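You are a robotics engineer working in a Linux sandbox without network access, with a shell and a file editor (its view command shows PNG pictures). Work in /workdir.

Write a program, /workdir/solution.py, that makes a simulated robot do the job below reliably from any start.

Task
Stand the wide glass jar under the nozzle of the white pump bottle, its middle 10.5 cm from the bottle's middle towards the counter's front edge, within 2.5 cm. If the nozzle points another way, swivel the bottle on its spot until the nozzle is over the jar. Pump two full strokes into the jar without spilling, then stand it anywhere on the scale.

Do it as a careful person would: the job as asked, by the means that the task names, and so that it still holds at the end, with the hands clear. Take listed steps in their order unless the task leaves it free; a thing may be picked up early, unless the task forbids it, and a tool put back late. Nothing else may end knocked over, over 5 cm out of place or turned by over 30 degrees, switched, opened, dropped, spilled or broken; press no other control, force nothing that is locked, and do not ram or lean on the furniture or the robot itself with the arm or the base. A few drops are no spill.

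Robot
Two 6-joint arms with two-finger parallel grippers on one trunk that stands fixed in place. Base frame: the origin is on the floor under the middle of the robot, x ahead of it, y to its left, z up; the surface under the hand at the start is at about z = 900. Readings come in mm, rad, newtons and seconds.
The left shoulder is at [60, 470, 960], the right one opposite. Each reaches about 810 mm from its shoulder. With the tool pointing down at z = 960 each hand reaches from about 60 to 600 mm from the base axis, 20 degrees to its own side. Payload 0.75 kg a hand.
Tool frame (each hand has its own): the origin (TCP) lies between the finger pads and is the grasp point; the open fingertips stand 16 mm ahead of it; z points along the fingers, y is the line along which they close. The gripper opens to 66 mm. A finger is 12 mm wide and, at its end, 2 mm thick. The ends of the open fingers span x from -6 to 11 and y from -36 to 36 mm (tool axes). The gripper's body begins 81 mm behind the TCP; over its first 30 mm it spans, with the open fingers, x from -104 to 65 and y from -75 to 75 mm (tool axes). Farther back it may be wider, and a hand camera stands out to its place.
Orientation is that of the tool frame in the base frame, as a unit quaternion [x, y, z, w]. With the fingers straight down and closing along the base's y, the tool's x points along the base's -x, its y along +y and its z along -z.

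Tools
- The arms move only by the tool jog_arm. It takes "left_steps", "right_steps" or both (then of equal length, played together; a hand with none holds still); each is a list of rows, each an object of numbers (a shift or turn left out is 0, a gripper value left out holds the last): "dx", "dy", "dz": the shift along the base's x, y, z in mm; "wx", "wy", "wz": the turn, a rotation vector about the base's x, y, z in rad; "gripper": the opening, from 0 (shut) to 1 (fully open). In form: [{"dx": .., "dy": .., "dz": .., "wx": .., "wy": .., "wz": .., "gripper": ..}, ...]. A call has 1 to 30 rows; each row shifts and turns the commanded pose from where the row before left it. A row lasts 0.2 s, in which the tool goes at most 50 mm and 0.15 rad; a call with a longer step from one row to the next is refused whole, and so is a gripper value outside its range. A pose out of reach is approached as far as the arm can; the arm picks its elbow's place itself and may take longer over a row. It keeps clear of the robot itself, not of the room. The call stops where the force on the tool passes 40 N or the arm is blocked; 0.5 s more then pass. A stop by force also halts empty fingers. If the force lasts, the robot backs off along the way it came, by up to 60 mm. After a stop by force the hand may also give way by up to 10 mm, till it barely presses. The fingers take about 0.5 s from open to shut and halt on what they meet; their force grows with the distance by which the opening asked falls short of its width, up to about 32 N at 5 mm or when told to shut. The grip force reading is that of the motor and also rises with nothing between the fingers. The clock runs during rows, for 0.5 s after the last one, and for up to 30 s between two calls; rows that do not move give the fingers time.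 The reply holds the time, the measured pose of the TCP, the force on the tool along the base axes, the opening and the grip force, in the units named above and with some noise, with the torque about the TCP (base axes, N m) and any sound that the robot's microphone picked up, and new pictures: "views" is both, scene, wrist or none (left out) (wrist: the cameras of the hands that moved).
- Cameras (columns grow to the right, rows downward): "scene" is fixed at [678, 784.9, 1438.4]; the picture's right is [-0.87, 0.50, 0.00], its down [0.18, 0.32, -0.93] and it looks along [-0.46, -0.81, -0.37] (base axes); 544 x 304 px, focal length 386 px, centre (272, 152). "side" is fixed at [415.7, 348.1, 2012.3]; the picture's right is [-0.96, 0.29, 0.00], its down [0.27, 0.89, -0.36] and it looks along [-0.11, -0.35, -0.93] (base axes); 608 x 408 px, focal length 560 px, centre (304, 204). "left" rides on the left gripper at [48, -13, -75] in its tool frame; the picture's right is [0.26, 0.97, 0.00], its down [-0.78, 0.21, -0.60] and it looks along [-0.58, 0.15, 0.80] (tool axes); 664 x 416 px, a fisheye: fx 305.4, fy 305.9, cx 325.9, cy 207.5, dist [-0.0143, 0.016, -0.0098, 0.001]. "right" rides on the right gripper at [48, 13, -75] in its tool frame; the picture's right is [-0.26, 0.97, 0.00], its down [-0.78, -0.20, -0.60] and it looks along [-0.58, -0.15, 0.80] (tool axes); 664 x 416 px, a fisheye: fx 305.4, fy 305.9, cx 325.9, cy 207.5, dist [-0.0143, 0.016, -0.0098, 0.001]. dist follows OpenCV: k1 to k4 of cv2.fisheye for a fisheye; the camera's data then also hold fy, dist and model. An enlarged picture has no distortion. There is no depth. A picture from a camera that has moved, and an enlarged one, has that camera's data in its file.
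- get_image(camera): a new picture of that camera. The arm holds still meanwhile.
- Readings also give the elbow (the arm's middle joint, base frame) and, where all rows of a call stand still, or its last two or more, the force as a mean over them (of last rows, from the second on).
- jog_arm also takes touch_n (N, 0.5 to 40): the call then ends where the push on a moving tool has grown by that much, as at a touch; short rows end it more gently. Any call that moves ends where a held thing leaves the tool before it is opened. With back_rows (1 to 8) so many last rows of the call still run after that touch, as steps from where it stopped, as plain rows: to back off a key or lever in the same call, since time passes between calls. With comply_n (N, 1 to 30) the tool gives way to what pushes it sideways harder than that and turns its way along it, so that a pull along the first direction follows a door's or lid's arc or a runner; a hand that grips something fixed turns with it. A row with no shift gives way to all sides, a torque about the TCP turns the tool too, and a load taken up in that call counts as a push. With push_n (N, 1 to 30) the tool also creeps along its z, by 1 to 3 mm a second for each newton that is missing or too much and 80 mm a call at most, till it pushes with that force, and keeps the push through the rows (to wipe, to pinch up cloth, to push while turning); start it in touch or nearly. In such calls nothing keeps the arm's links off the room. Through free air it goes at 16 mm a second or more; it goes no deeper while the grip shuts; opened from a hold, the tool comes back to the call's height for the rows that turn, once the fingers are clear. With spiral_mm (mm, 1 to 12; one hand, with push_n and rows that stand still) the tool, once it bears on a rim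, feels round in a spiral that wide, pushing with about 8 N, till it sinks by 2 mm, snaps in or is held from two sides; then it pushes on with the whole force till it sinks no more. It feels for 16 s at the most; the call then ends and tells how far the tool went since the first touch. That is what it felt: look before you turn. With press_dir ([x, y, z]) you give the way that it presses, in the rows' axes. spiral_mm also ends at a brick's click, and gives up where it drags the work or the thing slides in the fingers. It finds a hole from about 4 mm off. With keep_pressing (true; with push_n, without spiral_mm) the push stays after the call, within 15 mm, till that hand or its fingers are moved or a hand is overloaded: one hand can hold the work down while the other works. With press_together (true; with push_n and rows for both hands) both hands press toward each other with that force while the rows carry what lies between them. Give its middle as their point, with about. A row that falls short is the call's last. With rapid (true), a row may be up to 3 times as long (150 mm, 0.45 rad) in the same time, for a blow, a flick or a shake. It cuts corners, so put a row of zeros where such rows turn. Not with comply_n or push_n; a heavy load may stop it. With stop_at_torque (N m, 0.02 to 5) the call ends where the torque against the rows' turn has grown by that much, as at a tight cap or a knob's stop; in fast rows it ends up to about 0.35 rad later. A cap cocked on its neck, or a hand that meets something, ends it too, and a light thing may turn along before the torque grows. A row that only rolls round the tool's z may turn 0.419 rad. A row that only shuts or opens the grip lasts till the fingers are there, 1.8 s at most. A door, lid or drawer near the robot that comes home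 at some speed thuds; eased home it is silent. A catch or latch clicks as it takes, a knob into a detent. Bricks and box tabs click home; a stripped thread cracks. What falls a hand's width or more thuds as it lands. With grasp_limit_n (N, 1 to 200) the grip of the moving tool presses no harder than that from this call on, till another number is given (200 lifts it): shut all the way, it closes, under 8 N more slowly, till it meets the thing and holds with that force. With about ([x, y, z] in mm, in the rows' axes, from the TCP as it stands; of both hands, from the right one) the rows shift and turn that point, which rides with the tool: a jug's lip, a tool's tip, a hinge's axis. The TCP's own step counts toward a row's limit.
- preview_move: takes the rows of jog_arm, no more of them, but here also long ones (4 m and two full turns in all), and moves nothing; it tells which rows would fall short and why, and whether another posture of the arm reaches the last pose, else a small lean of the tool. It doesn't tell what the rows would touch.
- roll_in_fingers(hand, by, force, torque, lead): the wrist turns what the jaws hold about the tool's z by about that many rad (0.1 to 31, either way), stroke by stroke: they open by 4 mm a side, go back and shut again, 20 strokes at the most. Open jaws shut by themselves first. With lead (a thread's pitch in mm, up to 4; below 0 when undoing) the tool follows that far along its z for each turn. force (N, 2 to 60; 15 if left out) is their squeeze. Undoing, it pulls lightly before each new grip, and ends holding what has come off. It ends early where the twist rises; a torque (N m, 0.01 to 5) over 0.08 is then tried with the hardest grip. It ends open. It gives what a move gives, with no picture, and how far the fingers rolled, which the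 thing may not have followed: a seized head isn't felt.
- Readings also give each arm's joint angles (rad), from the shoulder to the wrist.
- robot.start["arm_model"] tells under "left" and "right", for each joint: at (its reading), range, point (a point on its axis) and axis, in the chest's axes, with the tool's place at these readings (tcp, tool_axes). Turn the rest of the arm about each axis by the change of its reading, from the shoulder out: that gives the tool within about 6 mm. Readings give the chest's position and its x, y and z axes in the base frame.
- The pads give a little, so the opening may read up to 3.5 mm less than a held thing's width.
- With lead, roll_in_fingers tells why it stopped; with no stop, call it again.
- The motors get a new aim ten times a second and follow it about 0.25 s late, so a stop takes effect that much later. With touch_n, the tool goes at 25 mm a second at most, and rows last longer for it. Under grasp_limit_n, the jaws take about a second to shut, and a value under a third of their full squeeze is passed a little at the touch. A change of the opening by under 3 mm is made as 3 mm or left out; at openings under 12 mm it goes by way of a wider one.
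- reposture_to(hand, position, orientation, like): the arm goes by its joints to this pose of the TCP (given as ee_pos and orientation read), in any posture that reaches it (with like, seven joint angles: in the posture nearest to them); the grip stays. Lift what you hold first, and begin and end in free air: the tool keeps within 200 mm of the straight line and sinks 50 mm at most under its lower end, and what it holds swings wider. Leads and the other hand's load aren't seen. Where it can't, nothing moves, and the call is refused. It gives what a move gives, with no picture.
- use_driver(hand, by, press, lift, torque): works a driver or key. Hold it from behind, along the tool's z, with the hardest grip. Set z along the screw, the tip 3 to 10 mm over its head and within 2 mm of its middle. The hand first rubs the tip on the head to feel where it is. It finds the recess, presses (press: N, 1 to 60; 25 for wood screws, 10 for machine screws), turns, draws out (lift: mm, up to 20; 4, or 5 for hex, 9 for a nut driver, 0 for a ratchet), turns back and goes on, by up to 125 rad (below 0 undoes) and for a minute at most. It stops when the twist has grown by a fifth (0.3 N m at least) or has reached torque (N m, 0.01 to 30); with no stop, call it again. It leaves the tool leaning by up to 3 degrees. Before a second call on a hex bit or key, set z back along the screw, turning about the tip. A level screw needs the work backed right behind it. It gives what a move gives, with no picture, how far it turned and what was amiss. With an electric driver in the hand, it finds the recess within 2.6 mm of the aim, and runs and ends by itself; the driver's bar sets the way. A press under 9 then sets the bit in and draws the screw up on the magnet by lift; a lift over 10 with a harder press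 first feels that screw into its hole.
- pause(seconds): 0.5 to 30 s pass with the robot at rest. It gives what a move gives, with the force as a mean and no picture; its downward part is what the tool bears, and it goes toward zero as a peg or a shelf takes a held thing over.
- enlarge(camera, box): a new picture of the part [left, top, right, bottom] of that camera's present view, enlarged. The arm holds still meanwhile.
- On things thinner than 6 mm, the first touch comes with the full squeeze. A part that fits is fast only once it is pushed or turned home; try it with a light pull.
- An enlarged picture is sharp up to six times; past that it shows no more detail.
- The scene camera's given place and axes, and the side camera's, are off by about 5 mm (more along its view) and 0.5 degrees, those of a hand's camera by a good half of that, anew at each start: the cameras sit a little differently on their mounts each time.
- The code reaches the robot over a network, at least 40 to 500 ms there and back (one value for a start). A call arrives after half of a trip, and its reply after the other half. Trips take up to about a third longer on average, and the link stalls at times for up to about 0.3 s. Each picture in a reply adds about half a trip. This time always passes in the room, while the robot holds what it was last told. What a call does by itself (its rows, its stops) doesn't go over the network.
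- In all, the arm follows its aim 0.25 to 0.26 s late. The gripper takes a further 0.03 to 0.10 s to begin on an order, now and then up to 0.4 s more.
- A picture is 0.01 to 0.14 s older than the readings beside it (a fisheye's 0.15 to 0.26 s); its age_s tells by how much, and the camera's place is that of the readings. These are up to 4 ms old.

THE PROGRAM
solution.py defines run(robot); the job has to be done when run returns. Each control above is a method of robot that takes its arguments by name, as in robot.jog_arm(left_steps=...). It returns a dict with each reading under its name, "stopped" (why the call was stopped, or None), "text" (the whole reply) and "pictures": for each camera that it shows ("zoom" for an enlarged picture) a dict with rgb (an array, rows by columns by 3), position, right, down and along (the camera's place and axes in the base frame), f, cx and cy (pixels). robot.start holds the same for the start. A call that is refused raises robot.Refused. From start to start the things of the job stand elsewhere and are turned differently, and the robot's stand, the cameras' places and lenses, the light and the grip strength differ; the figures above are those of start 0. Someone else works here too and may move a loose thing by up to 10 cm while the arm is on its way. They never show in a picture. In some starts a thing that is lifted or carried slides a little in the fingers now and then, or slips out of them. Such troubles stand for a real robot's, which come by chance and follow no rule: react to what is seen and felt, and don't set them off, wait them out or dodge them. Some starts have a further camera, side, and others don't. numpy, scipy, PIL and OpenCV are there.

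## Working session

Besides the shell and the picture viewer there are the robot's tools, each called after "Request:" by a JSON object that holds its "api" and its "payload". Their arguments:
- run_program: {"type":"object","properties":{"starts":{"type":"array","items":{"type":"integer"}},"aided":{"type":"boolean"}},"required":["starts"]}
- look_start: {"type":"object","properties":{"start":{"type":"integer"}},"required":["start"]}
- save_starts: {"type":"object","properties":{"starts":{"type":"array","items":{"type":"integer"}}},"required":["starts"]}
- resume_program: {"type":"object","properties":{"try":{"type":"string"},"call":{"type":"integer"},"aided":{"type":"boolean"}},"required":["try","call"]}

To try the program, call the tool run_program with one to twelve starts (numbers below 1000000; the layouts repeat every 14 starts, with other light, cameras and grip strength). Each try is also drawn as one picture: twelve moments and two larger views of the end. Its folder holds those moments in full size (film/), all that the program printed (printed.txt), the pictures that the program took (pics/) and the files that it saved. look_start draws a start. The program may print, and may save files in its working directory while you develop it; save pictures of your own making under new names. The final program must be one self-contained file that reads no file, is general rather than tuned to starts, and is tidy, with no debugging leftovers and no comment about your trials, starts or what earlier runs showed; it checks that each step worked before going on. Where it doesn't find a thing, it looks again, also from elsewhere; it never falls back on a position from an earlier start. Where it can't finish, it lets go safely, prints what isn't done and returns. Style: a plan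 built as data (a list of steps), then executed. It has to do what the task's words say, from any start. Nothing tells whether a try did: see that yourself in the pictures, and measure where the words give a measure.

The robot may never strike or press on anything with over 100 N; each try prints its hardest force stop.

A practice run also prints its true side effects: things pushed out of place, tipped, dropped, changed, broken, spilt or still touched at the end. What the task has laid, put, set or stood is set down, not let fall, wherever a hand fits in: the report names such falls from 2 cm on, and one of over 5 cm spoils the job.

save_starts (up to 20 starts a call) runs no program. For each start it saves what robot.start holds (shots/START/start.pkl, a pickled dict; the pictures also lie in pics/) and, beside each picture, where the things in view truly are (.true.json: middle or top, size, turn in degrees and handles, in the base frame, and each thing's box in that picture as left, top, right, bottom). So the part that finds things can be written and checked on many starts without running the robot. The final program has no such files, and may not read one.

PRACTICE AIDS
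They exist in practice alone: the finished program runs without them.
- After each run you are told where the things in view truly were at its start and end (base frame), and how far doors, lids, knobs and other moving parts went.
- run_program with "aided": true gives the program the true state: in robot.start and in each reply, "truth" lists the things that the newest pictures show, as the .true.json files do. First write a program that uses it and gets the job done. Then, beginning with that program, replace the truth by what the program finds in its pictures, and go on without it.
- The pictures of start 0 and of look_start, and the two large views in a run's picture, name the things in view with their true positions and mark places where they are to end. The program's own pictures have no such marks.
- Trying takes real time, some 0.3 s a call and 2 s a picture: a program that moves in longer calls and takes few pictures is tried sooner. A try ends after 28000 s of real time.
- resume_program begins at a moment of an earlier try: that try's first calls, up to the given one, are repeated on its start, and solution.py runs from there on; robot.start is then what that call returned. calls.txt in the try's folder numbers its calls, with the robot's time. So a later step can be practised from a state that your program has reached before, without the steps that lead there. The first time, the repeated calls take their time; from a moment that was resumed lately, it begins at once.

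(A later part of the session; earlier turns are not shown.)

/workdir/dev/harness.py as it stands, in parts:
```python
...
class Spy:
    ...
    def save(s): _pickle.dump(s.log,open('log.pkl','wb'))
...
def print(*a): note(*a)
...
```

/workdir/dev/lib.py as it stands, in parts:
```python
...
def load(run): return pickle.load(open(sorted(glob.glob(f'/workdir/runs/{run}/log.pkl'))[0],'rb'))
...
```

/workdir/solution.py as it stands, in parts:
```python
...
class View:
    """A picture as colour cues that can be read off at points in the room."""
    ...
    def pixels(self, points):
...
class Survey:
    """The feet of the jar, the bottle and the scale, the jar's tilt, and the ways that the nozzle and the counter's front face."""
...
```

View /workdir/runs/025_start108/film.png

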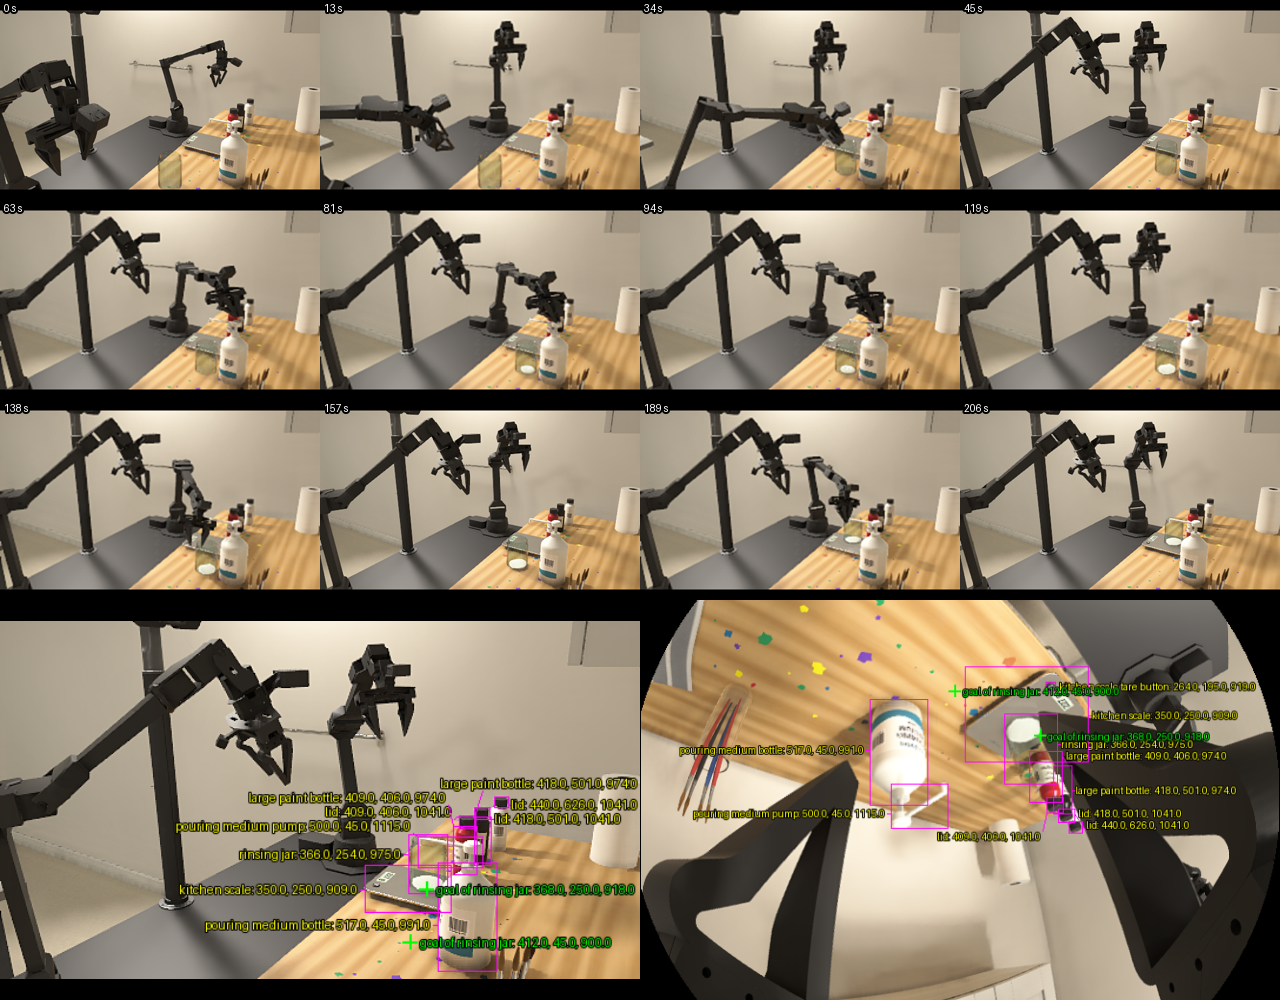

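Request:
{"api": "run_program", "payload": {"starts": [126,127,128,129,130,131,139]}}

```text
start 126: the program ran to its end; ended at 162 s after 123 calls; force stops 0; side effects: none; picture: runs/026_start126/film.png
truly, at the start (base frame, mm): rinsing jar middle [291.0, -170.0, 957.0], turned -90.0 degrees; pouring medium pump middle [503.0, -13.0, 1114.0], slid to -0.0 (shut 0.0, open 20.0); kitchen scale pan top [349.0, 200.0, 918.0], turned -90.0 degrees; lid middle [400.0, 451.0, 1041.0], turned -98.0 degrees; lid middle [390.0, 356.0, 1041.0], turned -67.0 degrees; lid middle [421.0, 576.0, 1041.0], turned -94.0 degrees; large paint bottle middle [400.0, 451.0, 974.0], turned -98.0 degrees; large paint bottle middle [390.0, 356.0, 974.0], turned -67.0 degrees; large paint bottle middle [421.0, 576.0, 974.0], turned -94.0 degrees; painting rag middle [531.0, -561.0, 901.0], its own corners [[360.0, -419.0, 902.0], [389.0, -721.0, 902.0], [692.0, -697.0, 901.0], [663.0, -396.0, 901.0]], 100% lying open; kitchen scale middle [331.0, 200.0, 909.0], turned -90.0 degrees; art brush middle [635.0, -319.0, 1026.0], turned -72.0 degrees; art brush middle [645.0, -312.0, 1026.0], turned -40.0 degrees; kitchen scale tare button middle [245.0, 145.0, 919.0], slid to -0.0 (shut 0.0, open 2.0); art brush middle [643.0, -285.0, 1024.0], turned 5.0 degrees; art brush middle [650.0, -295.0, 1026.0], turned 8.0 degrees
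truly, at the end (base frame, mm): rinsing jar middle [347.0, 198.0, 975.0], turned -83.0 degrees; supply counter top [490.0, 0.0, 900.0], turned -90.0 degrees; pouring medium pump middle [503.0, -13.0, 1115.0], slid to -0.0 (shut 0.0, open 20.0); kitchen scale pan top [349.0, 200.0, 918.0], turned -90.0 degrees; lid middle [390.0, 356.0, 1041.0], turned -67.0 degrees; lid middle [400.0, 451.0, 1041.0], turned -98.0 degrees; large paint bottle middle [390.0, 356.0, 974.0], turned -67.0 degrees; kitchen scale tare button middle [245.0, 145.0, 919.0], slid to -0.0 (shut 0.0, open 2.0); kitchen scale middle [331.0, 200.0, 909.0], turned -90.0 degrees; large paint bottle middle [400.0, 451.0, 974.0], turned -98.0 degrees; lid middle [421.0, 576.0, 1041.0], turned -94.0 degrees; pouring medium bottle middle [520.0, -13.0, 991.0], turned -90.0 degrees
truly, parts that move: pouring medium pump slides from 0 (shut) to 20 (open) mm: -0 at the start, -0 to 20 on the way, -0 at the end; kitchen scale tare button slides from 0 (shut) to 2 (open) mm: -0 at the start, -0 to -0 on the way, -0 at the end
Next: stand the jar in front of the bottle.
Next: pump two full strokes.
Next: stand the jar on the scale.
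The job is done.

start 127: the program ran to its end; ended at 159 s after 116 calls; force stops 0; side effects: none; picture: runs/026_start127/film.png
truly, at the start (base frame, mm): rinsing jar middle [310.0, -151.0, 957.0], turned -90.0 degrees; supply counter top [490.0, 0.0, 900.0], turned -90.0 degrees; pouring medium pump middle [502.0, 25.0, 1114.0], slid to -0.0 (shut 0.0, open 20.0); kitchen scale pan top [368.0, 219.0, 918.0], turned -90.0 degrees; lid middle [418.0, 470.0, 1041.0], turned -98.0 degrees; lid middle [409.0, 375.0, 1041.0], turned -67.0 degrees; lid middle [440.0, 595.0, 1041.0], turned -94.0 degrees; large paint bottle middle [418.0, 470.0, 974.0], turned -98.0 degrees; large paint bottle middle [409.0, 375.0, 974.0], turned -67.0 degrees; large paint bottle middle [440.0, 595.0, 974.0], turned -94.0 degrees; kitchen scale middle [350.0, 219.0, 909.0], turned -90.0 degrees; painting rag middle [531.0, -561.0, 901.0], its own corners [[360.0, -419.0, 902.0], [389.0, -721.0, 902.0], [692.0, -697.0, 901.0], [663.0, -396.0, 901.0]], 100% lying open; art brush middle [635.0, -319.0, 1026.0], turned -72.0 degrees; kitchen scale tare button middle [264.0, 164.0, 919.0], slid to -0.0 (shut 0.0, open 2.0); art brush middle [645.0, -312.0, 1026.0], turned -40.0 degrees; art brush middle [643.0, -285.0, 1024.0], turned 5.0 degrees
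truly, at the end (base frame, mm): rinsing jar middle [369.0, 217.0, 975.0], turned -91.0 degrees; supply counter top [490.0, 0.0, 900.0], turned -90.0 degrees; pouring medium pump middle [502.0, 25.0, 1115.0], slid to -0.0 (shut 0.0, open 20.0); kitchen scale pan top [368.0, 219.0, 918.0], turned -90.0 degrees; lid middle [409.0, 375.0, 1041.0], turned -67.0 degrees; lid middle [418.0, 470.0, 1041.0], turned -98.0 degrees; large paint bottle middle [409.0, 375.0, 974.0], turned -67.0 degrees; kitchen scale tare button middle [264.0, 164.0, 919.0], slid to -0.0 (shut 0.0, open 2.0); kitchen scale middle [350.0, 219.0, 909.0], turned -90.0 degrees; large paint bottle middle [418.0, 470.0, 974.0], turned -98.0 degrees; lid middle [440.0, 595.0, 1041.0], turned -94.0 degrees; pouring medium bottle middle [519.0, 25.0, 991.0], turned -90.0 degrees
truly, parts that move: pouring medium pump slides from 0 (shut) to 20 (open) mm: -0 at the start, -0 to 20 on the way, -0 at the end; kitchen scale tare button slides from 0 (shut) to 2 (open) mm: -0 at the start, -0 to -0 on the way, -0 at the end; top supply chest drawer slides from 0 (shut) to 475 (open) mm: 0 at the start, 0 to 0 on the way, 0 at the end
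Next: stand the jar in front of the bottle.
Next: pump two full strokes.
Next: stand the jar on the scale.
The job is done.

start 128: the program ran to its end; ended at 159 s after 117 calls; force stops 0; side effects: none; picture: runs/026_start128/film.png
truly, at the start (base frame, mm): rinsing jar middle [331.0, -161.0, 957.0], turned -83.0 degrees; supply counter top [490.0, 0.0, 900.0], turned -90.0 degrees; pouring medium pump middle [511.0, 24.0, 1114.0], slid to -0.0 (shut 0.0, open 20.0); kitchen scale pan top [352.0, 200.0, 918.0], turned -90.0 degrees; lid middle [402.0, 451.0, 1041.0], turned -98.0 degrees; lid middle [392.0, 356.0, 1041.0], turned -67.0 degrees; lid middle [423.0, 576.0, 1041.0], turned -94.0 degrees; large paint bottle middle [402.0, 451.0, 974.0], turned -98.0 degrees; large paint bottle middle [392.0, 356.0, 974.0], turned -67.0 degrees; large paint bottle middle [423.0, 576.0, 974.0], turned -94.0 degrees; painting rag middle [531.0, -561.0, 901.0], its own corners [[360.0, -419.0, 902.0], [389.0, -721.0, 902.0], [692.0, -697.0, 901.0], [663.0, -396.0, 901.0]], 100% lying open; kitchen scale middle [334.0, 200.0, 909.0], turned -90.0 degrees; art brush middle [635.0, -319.0, 1026.0], turned -72.0 degrees; art brush middle [645.0, -312.0, 1026.0], turned -40.0 degrees; kitchen scale tare button middle [248.0, 145.0, 919.0], slid to -0.0 (shut 0.0, open 2.0); art brush middle [643.0, -285.0, 1024.0], turned 5.0 degrees
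truly, at the end (base frame, mm): rinsing jar middle [350.0, 195.0, 975.0], turned -77.0 degrees; supply counter top [490.0, 0.0, 900.0], turned -90.0 degrees; pouring medium pump middle [511.0, 24.0, 1115.0], slid to -0.0 (shut 0.0, open 20.0); kitchen scale pan top [352.0, 200.0, 918.0], turned -90.0 degrees; lid middle [392.0, 356.0, 1041.0], turned -67.0 degrees; lid middle [402.0, 451.0, 1041.0], turned -98.0 degrees; large paint bottle middle [392.0, 356.0, 974.0], turned -67.0 degrees; large paint bottle middle [402.0, 451.0, 974.0], turned -98.0 degrees; kitchen scale tare button middle [248.0, 145.0, 919.0], slid to -0.0 (shut 0.0, open 2.0); kitchen scale middle [334.0, 200.0, 909.0], turned -90.0 degrees; lid middle [423.0, 576.0, 1041.0], turned -94.0 degrees; pouring medium bottle middle [528.0, 24.0, 991.0], turned -90.0 degrees; large paint bottle middle [423.0, 576.0, 974.0], turned -94.0 degrees
truly, parts that move: pouring medium pump slides from 0 (shut) to 20 (open) mm: -0 at the start, -0 to 20 on the way, -0 at the end; kitchen scale tare button slides from 0 (shut) to 2 (open) mm: -0 at the start, -0 to -0 on the way, -0 at the end
Next: stand the jar in front of the bottle.
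Next: pump two full strokes.
Next: stand the jar on the scale.
The job is done.

start 129: the program ran to its end; ended at 197 s after 153 calls; force stops 0; side effects: none; picture: runs/026_start129/film.png
truly, at the start (base frame, mm): rinsing jar middle [326.0, -150.0, 957.0], turned -83.0 degrees; supply counter top [490.0, 0.0, 900.0], turned -90.0 degrees; pouring medium pump middle [520.0, 13.0, 1114.0], slid to -0.0 (shut 0.0, open 20.0); kitchen scale pan top [368.0, 200.0, 918.0], turned -90.0 degrees; lid middle [418.0, 451.0, 1041.0], turned -98.0 degrees; lid middle [409.0, 356.0, 1041.0], turned -67.0 degrees; lid middle [440.0, 576.0, 1041.0], turned -93.0 degrees; large paint bottle middle [418.0, 451.0, 974.0], turned -98.0 degrees; large paint bottle middle [409.0, 356.0, 974.0], turned -67.0 degrees; large paint bottle middle [440.0, 576.0, 974.0], turned -93.0 degrees; painting rag middle [531.0, -561.0, 901.0], its own corners [[360.0, -419.0, 902.0], [389.0, -721.0, 902.0], [692.0, -697.0, 901.0], [663.0, -396.0, 901.0]], 100% lying open; kitchen scale middle [350.0, 200.0, 909.0], turned -90.0 degrees; art brush middle [635.0, -319.0, 1026.0], turned -72.0 degrees; art brush middle [645.0, -312.0, 1026.0], turned -40.0 degrees; kitchen scale tare button middle [264.0, 145.0, 919.0], slid to -0.0 (shut 0.0, open 2.0); art brush middle [643.0, -285.0, 1024.0], turned 5.0 degrees
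truly, at the end (base frame, mm): rinsing jar middle [359.0, 201.0, 975.0], turned -64.0 degrees; supply counter top [490.0, 0.0, 900.0], turned -90.0 degrees; pouring medium pump middle [520.0, 12.0, 1115.0], slid to -0.0 (shut 0.0, open 20.0); kitchen scale pan top [368.0, 200.0, 918.0], turned -90.0 degrees; lid middle [409.0, 356.0, 1041.0], turned -67.0 degrees; lid middle [418.0, 451.0, 1041.0], turned -98.0 degrees; large paint bottle middle [409.0, 356.0, 974.0], turned -67.0 degrees; kitchen scale tare button middle [264.0, 145.0, 919.0], slid to -0.0 (shut 0.0, open 2.0); large paint bottle middle [418.0, 451.0, 974.0], turned -98.0 degrees; kitchen scale middle [350.0, 200.0, 909.0], turned -90.0 degrees; lid middle [440.0, 576.0, 1041.0], turned -93.0 degrees; pouring medium bottle middle [537.0, 13.0, 991.0], turned -89.0 degrees
truly, parts that move: pouring medium pump slides from 0 (shut) to 20 (open) mm: -0 at the start, -0 to 20 on the way, -0 at the end; kitchen scale tare button slides from 0 (shut) to 2 (open) mm: -0 at the start, -0 to -0 on the way, -0 at the end
Next: stand the jar in front of the bottle.
Next: stand the jar in front of the bottle.
Next: pump two full strokes.
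Next: stand the jar on the scale.
The job is done.

start 130: the program ran to its end; ended at 187 s after 128 calls; force stops 0; side effects: none; picture: runs/026_start130/film.png
truly, at the start (base frame, mm): rinsing jar middle [325.0, -120.0, 957.0], turned -90.0 degrees; supply counter top [490.0, 50.0, 900.0], turned -90.0 degrees; pouring medium pump middle [535.0, 35.0, 1114.0], slid to -0.0 (shut 0.0, open 20.0); kitchen scale pan top [383.0, 250.0, 918.0], turned -90.0 degrees; lid middle [433.0, 501.0, 1041.0], turned -98.0 degrees; lid middle [424.0, 406.0, 1041.0], turned -67.0 degrees; large paint bottle middle [433.0, 501.0, 974.0], turned -98.0 degrees; large paint bottle middle [424.0, 406.0, 974.0], turned -67.0 degrees; lid middle [455.0, 626.0, 1041.0], turned -94.0 degrees; large paint bottle middle [455.0, 626.0, 974.0], turned -94.0 degrees; kitchen scale middle [365.0, 250.0, 909.0], turned -90.0 degrees; painting rag middle [531.0, -511.0, 901.0], its own corners [[360.0, -369.0, 902.0], [389.0, -671.0, 902.0], [692.0, -647.0, 901.0], [663.0, -346.0, 901.0]], 100% lying open; kitchen scale tare button middle [279.0, 195.0, 919.0], slid to -0.0 (shut 0.0, open 2.0); art brush middle [635.0, -269.0, 1026.0], turned -72.0 degrees; art brush middle [645.0, -262.0, 1026.0], turned -40.0 degrees; art brush middle [650.0, -245.0, 1026.0], turned 8.0 degrees
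truly, at the end (base frame, mm): rinsing jar middle [385.0, 270.0, 975.0], turned -82.0 degrees; supply counter top [490.0, 50.0, 900.0], turned -90.0 degrees; pouring medium pump middle [535.0, 35.0, 1115.0], slid to -0.0 (shut 0.0, open 20.0); kitchen scale pan top [383.0, 250.0, 918.0], turned -90.0 degrees; lid middle [424.0, 406.0, 1041.0], turned -67.0 degrees; lid middle [433.0, 501.0, 1041.0], turned -98.0 degrees; large paint bottle middle [424.0, 406.0, 974.0], turned -67.0 degrees; kitchen scale tare button middle [279.0, 195.0, 919.0], slid to -0.0 (shut 0.0, open 2.0); kitchen scale middle [365.0, 250.0, 909.0], turned -90.0 degrees; large paint bottle middle [433.0, 501.0, 974.0], turned -98.0 degrees; lid middle [455.0, 626.0, 1041.0], turned -94.0 degrees; art brush middle [635.0, -269.0, 1026.0], turned -72.0 degrees; art brush middle [643.0, -235.0, 1024.0], turned 5.0 degrees
truly, parts that move: pouring medium pump slides from 0 (shut) to 20 (open) mm: -0 at the start, -0 to 20 on the way, -0 at the end; kitchen scale tare button slides from 0 (shut) to 2 (open) mm: -0 at the start, -0 to -0 on the way, -0 at the end
Next: stand the jar in front of the bottle.
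Next: pump two full strokes.
Next: stand the jar on the scale.
The job is done.

start 131: the program ran to its end; ended at 195 s after 137 calls; force stops 0; side effects: none; picture: runs/026_start131/film.png
truly, at the start (base frame, mm): rinsing jar middle [293.0, -170.0, 957.0], turned -90.0 degrees; supply counter top [490.0, 0.0, 900.0], turned -90.0 degrees; pouring medium pump middle [505.0, 19.0, 1114.0], slid to -0.0 (shut 0.0, open 20.0); kitchen scale pan top [351.0, 200.0, 918.0], turned -90.0 degrees; lid middle [401.0, 451.0, 1041.0], turned -98.0 degrees; lid middle [392.0, 356.0, 1041.0], turned -67.0 degrees; lid middle [423.0, 576.0, 1041.0], turned -94.0 degrees; large paint bottle middle [401.0, 451.0, 974.0], turned -98.0 degrees; large paint bottle middle [392.0, 356.0, 974.0], turned -67.0 degrees; large paint bottle middle [423.0, 576.0, 974.0], turned -94.0 degrees; painting rag middle [531.0, -561.0, 901.0], its own corners [[360.0, -419.0, 902.0], [389.0, -721.0, 902.0], [692.0, -697.0, 901.0], [663.0, -396.0, 901.0]], 100% lying open; kitchen scale middle [333.0, 200.0, 909.0], turned -90.0 degrees; art brush middle [635.0, -319.0, 1026.0], turned -72.0 degrees; art brush middle [645.0, -312.0, 1026.0], turned -40.0 degrees; kitchen scale tare button middle [247.0, 145.0, 919.0], slid to -0.0 (shut 0.0, open 2.0); art brush middle [643.0, -285.0, 1024.0], turned 5.0 degrees
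truly, at the end (base frame, mm): rinsing jar middle [355.0, 213.0, 975.0], turned -86.0 degrees; supply counter top [490.0, 0.0, 900.0], turned -90.0 degrees; pouring medium pump middle [505.0, 19.0, 1115.0], slid to -0.0 (shut 0.0, open 20.0); kitchen scale pan top [351.0, 200.0, 918.0], turned -90.0 degrees; lid middle [392.0, 356.0, 1041.0], turned -67.0 degrees; lid middle [401.0, 451.0, 1041.0], turned -98.0 degrees; large paint bottle middle [392.0, 356.0, 974.0], turned -67.0 degrees; large paint bottle middle [401.0, 451.0, 974.0], turned -98.0 degrees; kitchen scale tare button middle [247.0, 145.0, 919.0], slid to -0.0 (shut 0.0, open 2.0); kitchen scale middle [333.0, 200.0, 909.0], turned -90.0 degrees; lid middle [423.0, 576.0, 1041.0], turned -94.0 degrees; pouring medium bottle middle [522.0, 19.0, 991.0], turned -90.0 degrees; large paint bottle middle [423.0, 576.0, 974.0], turned -94.0 degrees
truly, parts that move: pouring medium pump slides from 0 (shut) to 20 (open) mm: -0 at the start, -0 to 20 on the way, -0 at the end; kitchen scale tare button slides from 0 (shut) to 2 (open) mm: -0 at the start, -0 to -0 on the way, -0 at the end
Next: stand the jar in front of the bottle.
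That did not work: the jar is not where it was.
Next: stand the jar in front of the bottle.
Next: pump two full strokes.
Next: stand the jar on the scale.
The job is done.

start 139: the program ran to its end; ended at 225 s after 141 calls; force stops 0; side effects: none; picture: runs/026_start139/film.png
truly, at the start (base frame, mm): rinsing jar middle [322.0, -170.0, 957.0], turned -90.0 degrees; supply counter top [490.0, 0.0, 900.0], turned -90.0 degrees; pouring medium pump middle [505.0, 15.0, 1114.0], slid to -0.0 (shut 0.0, open 20.0); kitchen scale pan top [380.0, 200.0, 918.0], turned -90.0 degrees; lid middle [430.0, 451.0, 1041.0], turned -98.0 degrees; lid middle [421.0, 356.0, 1041.0], turned -67.0 degrees; lid middle [452.0, 576.0, 1041.0], turned -94.0 degrees; large paint bottle middle [430.0, 451.0, 974.0], turned -98.0 degrees; large paint bottle middle [421.0, 356.0, 974.0], turned -67.0 degrees; large paint bottle middle [452.0, 576.0, 974.0], turned -94.0 degrees; painting rag middle [531.0, -561.0, 901.0], its own corners [[360.0, -419.0, 902.0], [389.0, -721.0, 902.0], [692.0, -697.0, 901.0], [663.0, -396.0, 901.0]], 100% lying open; kitchen scale middle [362.0, 200.0, 909.0], turned -90.0 degrees; art brush middle [635.0, -319.0, 1026.0], turned -72.0 degrees; art brush middle [645.0, -312.0, 1026.0], turned -40.0 degrees; kitchen scale tare button middle [276.0, 145.0, 919.0], slid to -0.0 (shut 0.0, open 2.0); art brush middle [643.0, -285.0, 1024.0], turned 5.0 degrees
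truly, at the end (base frame, mm): rinsing jar middle [377.0, 206.0, 975.0], turned -64.0 degrees; supply counter top [490.0, 0.0, 900.0], turned -90.0 degrees; pouring medium pump middle [505.0, 15.0, 1115.0], slid to -0.0 (shut 0.0, open 20.0); kitchen scale pan top [380.0, 200.0, 918.0], turned -90.0 degrees; lid middle [421.0, 356.0, 1041.0], turned -67.0 degrees; lid middle [430.0, 451.0, 1041.0], turned -98.0 degrees; large paint bottle middle [421.0, 356.0, 974.0], turned -67.0 degrees; kitchen scale tare button middle [276.0, 145.0, 919.0], slid to -0.0 (shut 0.0, open 2.0); large paint bottle middle [430.0, 451.0, 974.0], turned -98.0 degrees; kitchen scale middle [362.0, 200.0, 909.0], turned -90.0 degrees; lid middle [452.0, 576.0, 1041.0], turned -94.0 degrees; pouring medium bottle middle [522.0, 15.0, 991.0], turned -90.0 degrees
truly, parts that move: pouring medium pump slides from 0 (shut) to 20 (open) mm: -0 at the start, -0 to 20 on the way, -0 at the end; kitchen scale tare button slides from 0 (shut) to 2 (open) mm: -0 at the start, -0 to -0 on the way, -0 at the end
Next: stand the jar in front of the bottle.
That did not work: the jar is not where it was.
Next: stand the jar in front of the bottle.
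Next: pump two full strokes.
Next: stand the jar on the scale.
The job is done.
```

Request:
{"api": "run_program", "payload": {"starts": [132,133,134,135,136,137,138]}}

```text
start 132: the program ran to its end; ended at 160 s after 124 calls; force stops 0; side effects: none; picture: runs/027_start132/film.png
truly, at the start (base frame, mm): rinsing jar middle [295.0, -118.0, 957.0], turned -176.0 degrees; supply counter top [490.0, 50.0, 900.0], turned -90.0 degrees; pouring medium pump middle [511.0, 63.0, 1114.0], slid to -0.0 (shut 0.0, open 20.0); kitchen scale pan top [357.0, 250.0, 918.0], turned -90.0 degrees; lid middle [407.0, 501.0, 1041.0], turned -98.0 degrees; lid middle [397.0, 406.0, 1041.0], turned -67.0 degrees; large paint bottle middle [407.0, 501.0, 974.0], turned -98.0 degrees; large paint bottle middle [397.0, 406.0, 974.0], turned -67.0 degrees; lid middle [428.0, 626.0, 1041.0], turned -94.0 degrees; large paint bottle middle [428.0, 626.0, 974.0], turned -94.0 degrees; kitchen scale middle [339.0, 250.0, 909.0], turned -90.0 degrees; painting rag middle [531.0, -511.0, 901.0], its own corners [[360.0, -369.0, 902.0], [389.0, -671.0, 902.0], [692.0, -647.0, 901.0], [663.0, -346.0, 901.0]], 100% lying open; kitchen scale tare button middle [253.0, 195.0, 919.0], slid to -0.0 (shut 0.0, open 2.0); art brush middle [635.0, -269.0, 1026.0], turned -72.0 degrees; art brush middle [645.0, -262.0, 1026.0], turned -40.0 degrees; art brush middle [650.0, -245.0, 1026.0], turned 8.0 degrees
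truly, at the end (base frame, mm): rinsing jar middle [343.0, 252.0, 975.0], turned -171.0 degrees; supply counter top [490.0, 50.0, 900.0], turned -90.0 degrees; pouring medium pump middle [511.0, 63.0, 1115.0], slid to -0.0 (shut 0.0, open 20.0); kitchen scale pan top [357.0, 250.0, 918.0], turned -90.0 degrees; lid middle [397.0, 406.0, 1041.0], turned -67.0 degrees; lid middle [407.0, 501.0, 1041.0], turned -98.0 degrees; large paint bottle middle [397.0, 406.0, 974.0], turned -67.0 degrees; kitchen scale tare button middle [253.0, 195.0, 919.0], slid to -0.0 (shut 0.0, open 2.0); kitchen scale middle [339.0, 250.0, 909.0], turned -90.0 degrees; large paint bottle middle [407.0, 501.0, 974.0], turned -98.0 degrees; lid middle [428.0, 626.0, 1041.0], turned -94.0 degrees
truly, parts that move: pouring medium pump slides from 0 (shut) to 20 (open) mm: -0 at the start, -0 to 20 on the way, -0 at the end; kitchen scale tare button slides from 0 (shut) to 2 (open) mm: -0 at the start, -0 to -0 on the way, -0 at the end; top supply chest drawer slides from 0 (shut) to 475 (open) mm: 0 at the start, 0 to 0 on the way, 0 at the end
Next: stand the jar in front of the bottle.
Next: pump two full strokes.
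Next: stand the jar on the scale.
The job is done.

start 133: the program ran to its end; ended at 207 s after 158 calls; force stops 0; side effects: none; picture: runs/027_start133/film.png
truly, at the start (base frame, mm): rinsing jar middle [371.0, -112.0, 957.0], turned -96.0 degrees; supply counter top [490.0, 50.0, 900.0], turned -90.0 degrees; pouring medium pump middle [503.0, 35.0, 1114.0], slid to -0.0 (shut 0.0, open 20.0); kitchen scale pan top [368.0, 267.0, 918.0], turned -90.0 degrees; lid middle [409.0, 423.0, 1041.0], turned -67.0 degrees; lid middle [418.0, 518.0, 1041.0], turned -98.0 degrees; large paint bottle middle [409.0, 423.0, 974.0], turned -67.0 degrees; large paint bottle middle [418.0, 518.0, 974.0], turned -98.0 degrees; lid middle [440.0, 643.0, 1041.0], turned -94.0 degrees; large paint bottle middle [440.0, 643.0, 974.0], turned -94.0 degrees; kitchen scale middle [350.0, 267.0, 909.0], turned -90.0 degrees; painting rag middle [531.0, -511.0, 901.0], its own corners [[360.0, -369.0, 902.0], [389.0, -671.0, 902.0], [692.0, -647.0, 901.0], [663.0, -346.0, 901.0]], 100% lying open; kitchen scale tare button middle [264.0, 212.0, 919.0], slid to -0.0 (shut 0.0, open 2.0); art brush middle [635.0, -269.0, 1026.0], turned -72.0 degrees; art brush middle [645.0, -262.0, 1026.0], turned -40.0 degrees; top supply chest drawer middle [475.0, -403.0, 779.0], slid to 0.0 (shut 0.0, open 475.0)
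truly, at the end (base frame, mm): rinsing jar middle [367.0, 265.0, 975.0], turned -60.0 degrees; supply counter top [490.0, 50.0, 900.0], turned -90.0 degrees; pouring medium pump middle [503.0, 35.0, 1115.0], slid to -0.0 (shut 0.0, open 20.0); kitchen scale pan top [368.0, 267.0, 918.0], turned -90.0 degrees; lid middle [409.0, 423.0, 1041.0], turned -67.0 degrees; lid middle [418.0, 518.0, 1041.0], turned -98.0 degrees; large paint bottle middle [409.0, 423.0, 974.0], turned -67.0 degrees; kitchen scale tare button middle [264.0, 212.0, 919.0], slid to -0.0 (shut 0.0, open 2.0); kitchen scale middle [350.0, 267.0, 909.0], turned -90.0 degrees; large paint bottle middle [418.0, 518.0, 974.0], turned -98.0 degrees; pouring medium bottle middle [520.0, 35.0, 991.0], turned -90.0 degrees; lid middle [440.0, 643.0, 1041.0], turned -94.0 degrees
truly, parts that move: pouring medium pump slides from 0 (shut) to 20 (open) mm: -0 at the start, -0 to 20 on the way, -0 at the end; kitchen scale tare button slides from 0 (shut) to 2 (open) mm: -0 at the start, -0 to -0 on the way, -0 at the end; top supply chest drawer slides from 0 (shut) to 475 (open) mm: 0 at the start, 0 to 0 on the way, 0 at the end
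Next: stand the jar in front of the bottle.
That did not work: the jar slides in the fingers.
Next: stand the jar in front of the bottle.
Next: pump two full strokes.
Next: stand the jar on the scale.
That did not work: the left arm stopped in row 5 (left hand): the held thing left the tool; the commanded pose is now the measured one.
Next: stand the jar on the scale.
The job is done.

start 134: the program ran to its end; ended at 196 s after 116 calls; force stops 0; side effects: none; picture: runs/027_start134/film.png
truly, at the start (base frame, mm): rinsing jar middle [296.0, -162.0, 957.0], turned -1.0 degrees; supply counter top [490.0, 0.0, 900.0], turned -90.0 degrees; pouring medium pump middle [519.0, 15.0, 1114.0], slid to -0.0 (shut 0.0, open 20.0); kitchen scale pan top [368.0, 200.0, 918.0], turned -90.0 degrees; lid middle [418.0, 451.0, 1041.0], turned -98.0 degrees; lid middle [409.0, 356.0, 1041.0], turned -67.0 degrees; lid middle [440.0, 576.0, 1041.0], turned -93.0 degrees; large paint bottle middle [418.0, 451.0, 974.0], turned -98.0 degrees; large paint bottle middle [409.0, 356.0, 974.0], turned -67.0 degrees; large paint bottle middle [440.0, 576.0, 974.0], turned -93.0 degrees; painting rag middle [531.0, -561.0, 901.0], its own corners [[360.0, -419.0, 902.0], [389.0, -721.0, 902.0], [692.0, -697.0, 901.0], [663.0, -396.0, 901.0]], 100% lying open; kitchen scale middle [350.0, 200.0, 909.0], turned -90.0 degrees; art brush middle [635.0, -319.0, 1026.0], turned -72.0 degrees; art brush middle [645.0, -312.0, 1026.0], turned -40.0 degrees; kitchen scale tare button middle [264.0, 145.0, 919.0], slid to -0.0 (shut 0.0, open 2.0); art brush middle [643.0, -285.0, 1024.0], turned 5.0 degrees
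truly, at the end (base frame, mm): rinsing jar middle [363.0, 199.0, 975.0], turned 8.0 degrees; supply counter top [490.0, 0.0, 900.0], turned -90.0 degrees; pouring medium pump middle [519.0, 15.0, 1115.0], slid to -0.0 (shut 0.0, open 20.0); kitchen scale pan top [368.0, 200.0, 918.0], turned -90.0 degrees; lid middle [409.0, 356.0, 1041.0], turned -67.0 degrees; lid middle [418.0, 451.0, 1041.0], turned -98.0 degrees; large paint bottle middle [409.0, 356.0, 974.0], turned -67.0 degrees; large paint bottle middle [418.0, 451.0, 974.0], turned -98.0 degrees; kitchen scale tare button middle [264.0, 145.0, 919.0], slid to -0.0 (shut 0.0, open 2.0); kitchen scale middle [350.0, 200.0, 909.0], turned -90.0 degrees; lid middle [440.0, 576.0, 1041.0], turned -93.0 degrees; pouring medium bottle middle [536.0, 15.0, 991.0], turned -90.0 degrees; large paint bottle middle [440.0, 576.0, 974.0], turned -93.0 degrees
truly, parts that move: pouring medium pump slides from 0 (shut) to 20 (open) mm: -0 at the start, -0 to 20 on the way, -0 at the end; kitchen scale tare button slides from 0 (shut) to 2 (open) mm: -0 at the start, -0 to -0 on the way, -0 at the end
Next: stand the jar in front of the bottle.
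Next: pump two full strokes.
Next: stand the jar on the scale.
The job is done.

start 135: the program ran to its end; ended at 162 s after 126 calls; force stops 0; side effects: none; picture: runs/027_start135/film.png
truly, at the start (base frame, mm): rinsing jar middle [387.0, -163.0, 957.0], turned -175.0 degrees; supply counter top [540.0, 0.0, 900.0], turned -90.0 degrees; pouring medium pump middle [558.0, 15.0, 1114.0], slid to -0.0 (shut 0.0, open 20.0); kitchen scale pan top [418.0, 207.0, 918.0], turned -90.0 degrees; lid middle [468.0, 458.0, 1041.0], turned -98.0 degrees; lid middle [459.0, 363.0, 1041.0], turned -67.0 degrees; lid middle [490.0, 584.0, 1041.0], turned -94.0 degrees; large paint bottle middle [468.0, 458.0, 974.0], turned -98.0 degrees; large paint bottle middle [459.0, 363.0, 974.0], turned -67.0 degrees; large paint bottle middle [490.0, 584.0, 974.0], turned -94.0 degrees; kitchen scale middle [400.0, 207.0, 909.0], turned -90.0 degrees; painting rag middle [581.0, -561.0, 901.0], its own corners [[410.0, -419.0, 902.0], [439.0, -721.0, 902.0], [742.0, -697.0, 901.0], [713.0, -396.0, 901.0]], 100% lying open; kitchen scale tare button middle [314.0, 152.0, 919.0], slid to -0.0 (shut 0.0, open 2.0); art brush middle [685.0, -319.0, 1026.0], turned -72.0 degrees; art brush middle [695.0, -312.0, 1026.0], turned -40.0 degrees
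truly, at the end (base frame, mm): rinsing jar middle [410.0, 212.0, 975.0], turned -153.0 degrees; supply counter top [540.0, 0.0, 900.0], turned -90.0 degrees; pouring medium pump middle [558.0, 15.0, 1115.0], slid to -0.0 (shut 0.0, open 20.0); kitchen scale pan top [418.0, 207.0, 918.0], turned -90.0 degrees; lid middle [459.0, 363.0, 1041.0], turned -67.0 degrees; lid middle [468.0, 458.0, 1041.0], turned -98.0 degrees; large paint bottle middle [459.0, 363.0, 974.0], turned -67.0 degrees; kitchen scale tare button middle [314.0, 152.0, 919.0], slid to -0.0 (shut 0.0, open 2.0); kitchen scale middle [400.0, 207.0, 909.0], turned -90.0 degrees; large paint bottle middle [468.0, 458.0, 974.0], turned -98.0 degrees; lid middle [490.0, 584.0, 1041.0], turned -94.0 degrees
truly, parts that move: pouring medium pump slides from 0 (shut) to 20 (open) mm: -0 at the start, -0 to 20 on the way, -0 at the end; kitchen scale tare button slides from 0 (shut) to 2 (open) mm: -0 at the start, -0 to -0 on the way, -0 at the end
Next: stand the jar in front of the bottle.
Next: pump two full strokes.
Next: stand the jar on the scale.
The job is done.

start 136: the program ran to its end; ended at 191 s after 130 calls; force stops 0; side effects: none; picture: runs/027_start136/film.png
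truly, at the start (base frame, mm): rinsing jar middle [341.0, -110.0, 957.0], turned -174.0 degrees; supply counter top [490.0, 50.0, 900.0], turned -90.0 degrees; pouring medium pump middle [500.0, 45.0, 1114.0], slid to -0.0 (shut 0.0, open 20.0); kitchen scale pan top [368.0, 250.0, 918.0], turned -90.0 degrees; lid middle [418.0, 501.0, 1041.0], turned -98.0 degrees; lid middle [409.0, 406.0, 1041.0], turned -67.0 degrees; large paint bottle middle [418.0, 501.0, 974.0], turned -98.0 degrees; large paint bottle middle [409.0, 406.0, 974.0], turned -67.0 degrees; lid middle [440.0, 626.0, 1041.0], turned -93.0 degrees; large paint bottle middle [440.0, 626.0, 974.0], turned -93.0 degrees; kitchen scale middle [350.0, 250.0, 909.0], turned -90.0 degrees; painting rag middle [531.0, -511.0, 901.0], its own corners [[360.0, -369.0, 902.0], [389.0, -671.0, 902.0], [692.0, -647.0, 901.0], [663.0, -346.0, 901.0]], 100% lying open; kitchen scale tare button middle [264.0, 195.0, 919.0], slid to -0.0 (shut 0.0, open 2.0); art brush middle [635.0, -269.0, 1026.0], turned -72.0 degrees; art brush middle [645.0, -262.0, 1026.0], turned -40.0 degrees; top supply chest drawer middle [475.0, -403.0, 779.0], slid to 0.0 (shut 0.0, open 475.0)
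truly, at the end (base frame, mm): rinsing jar middle [371.0, 251.0, 975.0], turned -161.0 degrees; supply counter top [490.0, 50.0, 900.0], turned -90.0 degrees; pouring medium pump middle [500.0, 45.0, 1115.0], slid to -0.0 (shut 0.0, open 20.0); kitchen scale pan top [368.0, 250.0, 918.0], turned -90.0 degrees; lid middle [409.0, 406.0, 1041.0], turned -67.0 degrees; lid middle [418.0, 501.0, 1041.0], turned -98.0 degrees; large paint bottle middle [409.0, 406.0, 974.0], turned -67.0 degrees; kitchen scale tare button middle [264.0, 195.0, 919.0], slid to -0.0 (shut 0.0, open 2.0); kitchen scale middle [350.0, 250.0, 909.0], turned -90.0 degrees; large paint bottle middle [418.0, 501.0, 974.0], turned -98.0 degrees; lid middle [440.0, 626.0, 1041.0], turned -93.0 degrees; pouring medium bottle middle [517.0, 45.0, 991.0], turned -90.0 degrees
truly, parts that move: pouring medium pump slides from 0 (shut) to 20 (open) mm: -0 at the start, -0 to 20 on the way, -0 at the end; kitchen scale tare button slides from 0 (shut) to 2 (open) mm: -0 at the start, -0 to -0 on the way, -0 at the end; top supply chest drawer slides from 0 (shut) to 475 (open) mm: 0 at the start, 0 to 0 on the way, 0 at the end
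Next: stand the jar in front of the bottle.
Next: pump two full strokes.
Next: stand the jar on the scale.
The job is done.

start 137: the program ran to its end; ended at 207 s after 154 calls; force stops 0; side effects: none; picture: runs/027_start137/film.png
truly, at the start (base frame, mm): rinsing jar middle [360.0, -103.0, 957.0], turned -90.0 degrees; supply counter top [540.0, 50.0, 900.0], turned -90.0 degrees; pouring medium pump middle [576.0, 31.0, 1114.0], slid to -0.0 (shut 0.0, open 20.0); kitchen scale pan top [418.0, 267.0, 918.0], turned -90.0 degrees; lid middle [459.0, 423.0, 1041.0], turned -67.0 degrees; lid middle [468.0, 518.0, 1041.0], turned -98.0 degrees; large paint bottle middle [459.0, 423.0, 974.0], turned -67.0 degrees; large paint bottle middle [468.0, 518.0, 974.0], turned -98.0 degrees; lid middle [490.0, 643.0, 1041.0], turned -94.0 degrees; large paint bottle middle [490.0, 643.0, 974.0], turned -94.0 degrees; kitchen scale middle [400.0, 267.0, 909.0], turned -90.0 degrees; kitchen scale tare button middle [314.0, 212.0, 919.0], slid to -0.0 (shut 0.0, open 2.0); painting rag middle [581.0, -511.0, 901.0], its own corners [[410.0, -369.0, 902.0], [439.0, -671.0, 902.0], [742.0, -647.0, 901.0], [713.0, -346.0, 901.0]], 100% lying open; art brush middle [685.0, -269.0, 1026.0], turned -72.0 degrees
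truly, at the end (base frame, mm): rinsing jar middle [409.0, 261.0, 975.0], turned -58.0 degrees; supply counter top [540.0, 50.0, 900.0], turned -90.0 degrees; pouring medium pump middle [576.0, 31.0, 1115.0], slid to -0.0 (shut 0.0, open 20.0); kitchen scale pan top [418.0, 267.0, 918.0], turned -90.0 degrees; lid middle [459.0, 423.0, 1041.0], turned -67.0 degrees; lid middle [468.0, 518.0, 1041.0], turned -98.0 degrees; kitchen scale tare button middle [314.0, 212.0, 919.0], slid to -0.0 (shut 0.0, open 2.0); large paint bottle middle [459.0, 423.0, 974.0], turned -67.0 degrees; kitchen scale middle [400.0, 267.0, 909.0], turned -90.0 degrees; large paint bottle middle [468.0, 518.0, 974.0], turned -98.0 degrees; lid middle [490.0, 643.0, 1041.0], turned -94.0 degrees
truly, parts that move: pouring medium pump slides from 0 (shut) to 20 (open) mm: -0 at the start, -0 to 20 on the way, -0 at the end; kitchen scale tare button slides from 0 (shut) to 2 (open) mm: -0 at the start, -0 to -0 on the way, -0 at the end; top supply chest drawer slides from 0 (shut) to 475 (open) mm: 0 at the start, 0 to 0 on the way, 0 at the end
Next: stand the jar in front of the bottle.
Next: stand the jar in front of the bottle.
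Next: pump two full strokes.
Next: stand the jar on the scale.
The job is done.

start 138: the program ran to its end; ended at 200 s after 136 calls; force stops 0; side effects: none; picture: runs/027_start138/film.png
truly, at the start (base frame, mm): rinsing jar middle [310.0, -170.0, 957.0], turned -90.0 degrees; supply counter top [490.0, 0.0, 900.0], turned -90.0 degrees; pouring medium pump middle [513.0, 14.0, 1114.0], slid to -0.0 (shut 0.0, open 20.0); kitchen scale pan top [368.0, 200.0, 918.0], turned -90.0 degrees; lid middle [418.0, 451.0, 1041.0], turned -98.0 degrees; lid middle [409.0, 356.0, 1041.0], turned -67.0 degrees; lid middle [440.0, 576.0, 1041.0], turned -93.0 degrees; large paint bottle middle [418.0, 451.0, 974.0], turned -98.0 degrees; large paint bottle middle [409.0, 356.0, 974.0], turned -67.0 degrees; large paint bottle middle [440.0, 576.0, 974.0], turned -93.0 degrees; painting rag middle [531.0, -561.0, 901.0], its own corners [[360.0, -419.0, 902.0], [389.0, -721.0, 902.0], [692.0, -697.0, 901.0], [663.0, -396.0, 901.0]], 100% lying open; kitchen scale middle [350.0, 200.0, 909.0], turned -90.0 degrees; art brush middle [635.0, -319.0, 1026.0], turned -72.0 degrees; art brush middle [645.0, -312.0, 1026.0], turned -40.0 degrees; kitchen scale tare button middle [264.0, 145.0, 919.0], slid to -0.0 (shut 0.0, open 2.0); art brush middle [643.0, -285.0, 1024.0], turned 5.0 degrees
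truly, at the end (base frame, mm): rinsing jar middle [367.0, 193.0, 975.0], turned -79.0 degrees; supply counter top [490.0, 0.0, 900.0], turned -90.0 degrees; pouring medium pump middle [513.0, 14.0, 1115.0], slid to -0.0 (shut 0.0, open 20.0); kitchen scale pan top [368.0, 200.0, 918.0], turned -90.0 degrees; lid middle [409.0, 356.0, 1041.0], turned -67.0 degrees; lid middle [418.0, 451.0, 1041.0], turned -98.0 degrees; large paint bottle middle [409.0, 356.0, 974.0], turned -67.0 degrees; kitchen scale tare button middle [264.0, 145.0, 919.0], slid to -0.0 (shut 0.0, open 2.0); large paint bottle middle [418.0, 451.0, 974.0], turned -98.0 degrees; kitchen scale middle [350.0, 200.0, 909.0], turned -90.0 degrees; lid middle [440.0, 576.0, 1041.0], turned -93.0 degrees; pouring medium bottle middle [530.0, 14.0, 991.0], turned -90.0 degrees
truly, parts that move: pouring medium pump slides from 0 (shut) to 20 (open) mm: -0 at the start, -0 to 20 on the way, -0 at the end; kitchen scale tare button slides from 0 (shut) to 2 (open) mm: -0 at the start, -0 to -0 on the way, -0 at the end
Next: stand the jar in front of the bottle.
Next: pump two full strokes.
Next: stand the jar on the scale.
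That did not work: the left arm stopped in row 6 (left hand): the held thing left the tool; the commanded pose is now the measured one.
Next: stand the jar on the scale.
The job is done.
```

```bash
cd /workdir && cat > dev/verify.py <<'E'
import sys,glob,json,os,re
sys.path.insert(0,'.')
import solution as S, numpy as np, cv2
from PIL import Image, ImageDraw
def pic(p):
    d=json.load(open(p[:-4]+'.json')); d['rgb']=np.array(Image.open(p).convert('RGB')); return d
runs=sorted(glob.glob('runs/026_*')+glob.glob('runs/027_*'),key=lambda r:int(r.split('start')[1]))
tiles=[]
for r in runs:
    P={int(os.path.basename(p)[:3]):p for p in glob.glob(r+'/pics/*.png') if not os.path.basename(p).startswith('000')}
    cam=lambda n:P[n].split('_')[-1][:-4] if n in P else None
    sets=[(n,[cam(n+2),cam(n+3)]) for n in sorted(P) if cam(n)=='scene' and cam(n+1)=='side']
    surveys=[n for n,c in sets if c==['left','right']]
    # the looks right before each stroke come after three looks of the left hand
    conf=[n for n,c in sets if c[0]=='right']
    k=[i for i in range(len(surveys)-1) if sum(surveys[i]<n<surveys[i+1] for n in conf)==2][0]
    before,after=surveys[k],surveys[k+1]; s1,s2=[n for n in conf if before<n<after]
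    out=[]
    for n in (before,after):
        V=[S.View(cam(n+i),pic(P[n+i])) for i in (0,1)]
        V+=[S.View(cam(n+i),pic(P[n+i]),[np.array(pic(P[n+i])['position'])+np.array(pic(P[n+i])['along'])*50+np.eye(3)]) for i in (2,3)]
        s=S.Survey(V); d=(s.jar-s.bottle)[:2]; out.append(f'{d.round(0)} miss {np.hypot(d[0]+105,d[1]):.0f}')
    print(r,'before',out[0],'| after',out[1])
    row=[]
    for n,c in ((s1+1,s.jar),(s2+1,s.jar),(after+1,s.jar),(surveys[-1]+1,s.pan)):
        v=S.View('side',pic(P[n])); u=v.pixels(np.array(c)+[30,0,60]).astype(int)
        row.append(Image.fromarray(v.picture['rgb']).crop((u[0]-62,u[1]-50,u[0]+62,u[1]+50)).resize((186,150),Image.LANCZOS))
    t=Image.new('RGB',(186*4+6,152))
    for i,x in enumerate(row): t.paste(x,(186*i,0))
    ImageDraw.Draw(t).text((2,2),r.split('start')[1],fill=(255,0,0)); tiles.append(t)
W=Image.new('RGB',(750*2,152*7))
for i,t in enumerate(tiles): W.paste(t,(750*(i//7),152*(i%7)))
W.save('v/a.png')
E
python3 dev/verify.py
```

```text
Traceback (most recent call last):
  File "/workdir/dev/verify.py", line 16, in <module>
    k=[i for i in range(len(surveys)-1) if sum(surveys[i]<n<surveys[i+1] for n in conf)==2][0]
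      ~~~~~~~~~~~~~~~~~~~~~~~~~~~~~~~~~~~~~~~~~~~~~~~~~~~~~~~~~~~~~~~~~~~~~~~~~~~~~~~~~~~~~^^^
IndexError: list index out of range
```

```bash
cd /workdir && ls runs/026_start126/pics | grep png | sed 's/.png//' | tr '\n' ' '; echo; grep -n "get_image\|pause" runs/026_start126/calls.txt | awk '{print $1,$4}' | tr '\n' ' ' | cut -c1-1200
```

```text
000_left 000_right 000_scene 000_side 004_scene 005_side 006_left 007_right 011_right 013_right 016_right 023_scene 024_side 025_left 041_scene 042_side 043_left 044_right 048_right 051_right 053_right 055_scene 056_side 057_left 077_scene 078_side 079_left 107_scene 108_side 109_left 110_right 114_left 116_left 118_left 124_scene 125_side 126_right 141_scene 142_side 143_left 144_right 
3:3 get_image 4:4 get_image 5:5 get_image 6:6 get_image 9:9 get_image 11:11 get_image 13:13 get_image 19:19 get_image 20:20 get_image 21:21 get_image 34:34 get_image 35:35 get_image 36:36 get_image 37:37 get_image 40:40 get_image 42:42 get_image 44:44 get_image 46:46 get_image 47:47 get_image 48:48 get_image 63:63 pause 65:65 get_image 66:66 get_image 67:67 get_image 85:85 pause 90:90 get_image 91:91 get_image 92:92 get_image 93:93 get_image 96:96 get_image 98:98 get_image 100:100 get_image 105:105 get_image 106:106 get_image 107:107 get_image 120:120 get_image 121:121 get_image 122:122 get_image 123:123 get_image 
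```

```bash
cd /workdir && sed -i "s/conf=\[n for n,c in sets if c\[0\]=='right'\]/conf=[n for n,c in sets if c!=['left','right']]/" dev/verify.py && python3 dev/verify.py
```

```text
runs/026_start126 before [-107.    3.] miss 4 | after [-106.    2.] miss 2
runs/026_start127 before [-99.  12.] miss 13 | after [-100.   12.] miss 13
runs/026_start128 before [-102.    8.] miss 8 | after [-103.    7.] miss 7
runs/026_start129 before [-108.    3.] miss 4 | after [-105.   -0.] miss 0
runs/026_start130 before [-106.   -7.] miss 7 | after [-106.   -8.] miss 8
runs/026_start131 before [-102.   -5.] miss 6 | after [-101.   -6.] miss 7
runs/027_start132 before [-98.   4.] miss 8 | after [-98.   3.] miss 7
runs/027_start133 before [-112.   -1.] miss 7 | after [-113.   -1.] miss 8
runs/027_start134 before [-98.   5.] miss 9 | after [-97.   4.] miss 9
runs/027_start135 before [-110.    8.] miss 9 | after [-109.    6.] miss 8
runs/027_start136 before [-108.   -2.] miss 3 | after [-107.   -2.] miss 3
runs/027_start137 before [-107.    1.] miss 3 | after [-107.    2.] miss 3
runs/027_start138 before [-105.  -12.] miss 12 | after [-105.  -12.] miss 12
runs/026_start139 before [-102.    4.] miss 5 | after [-102.    4.] miss 5
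```

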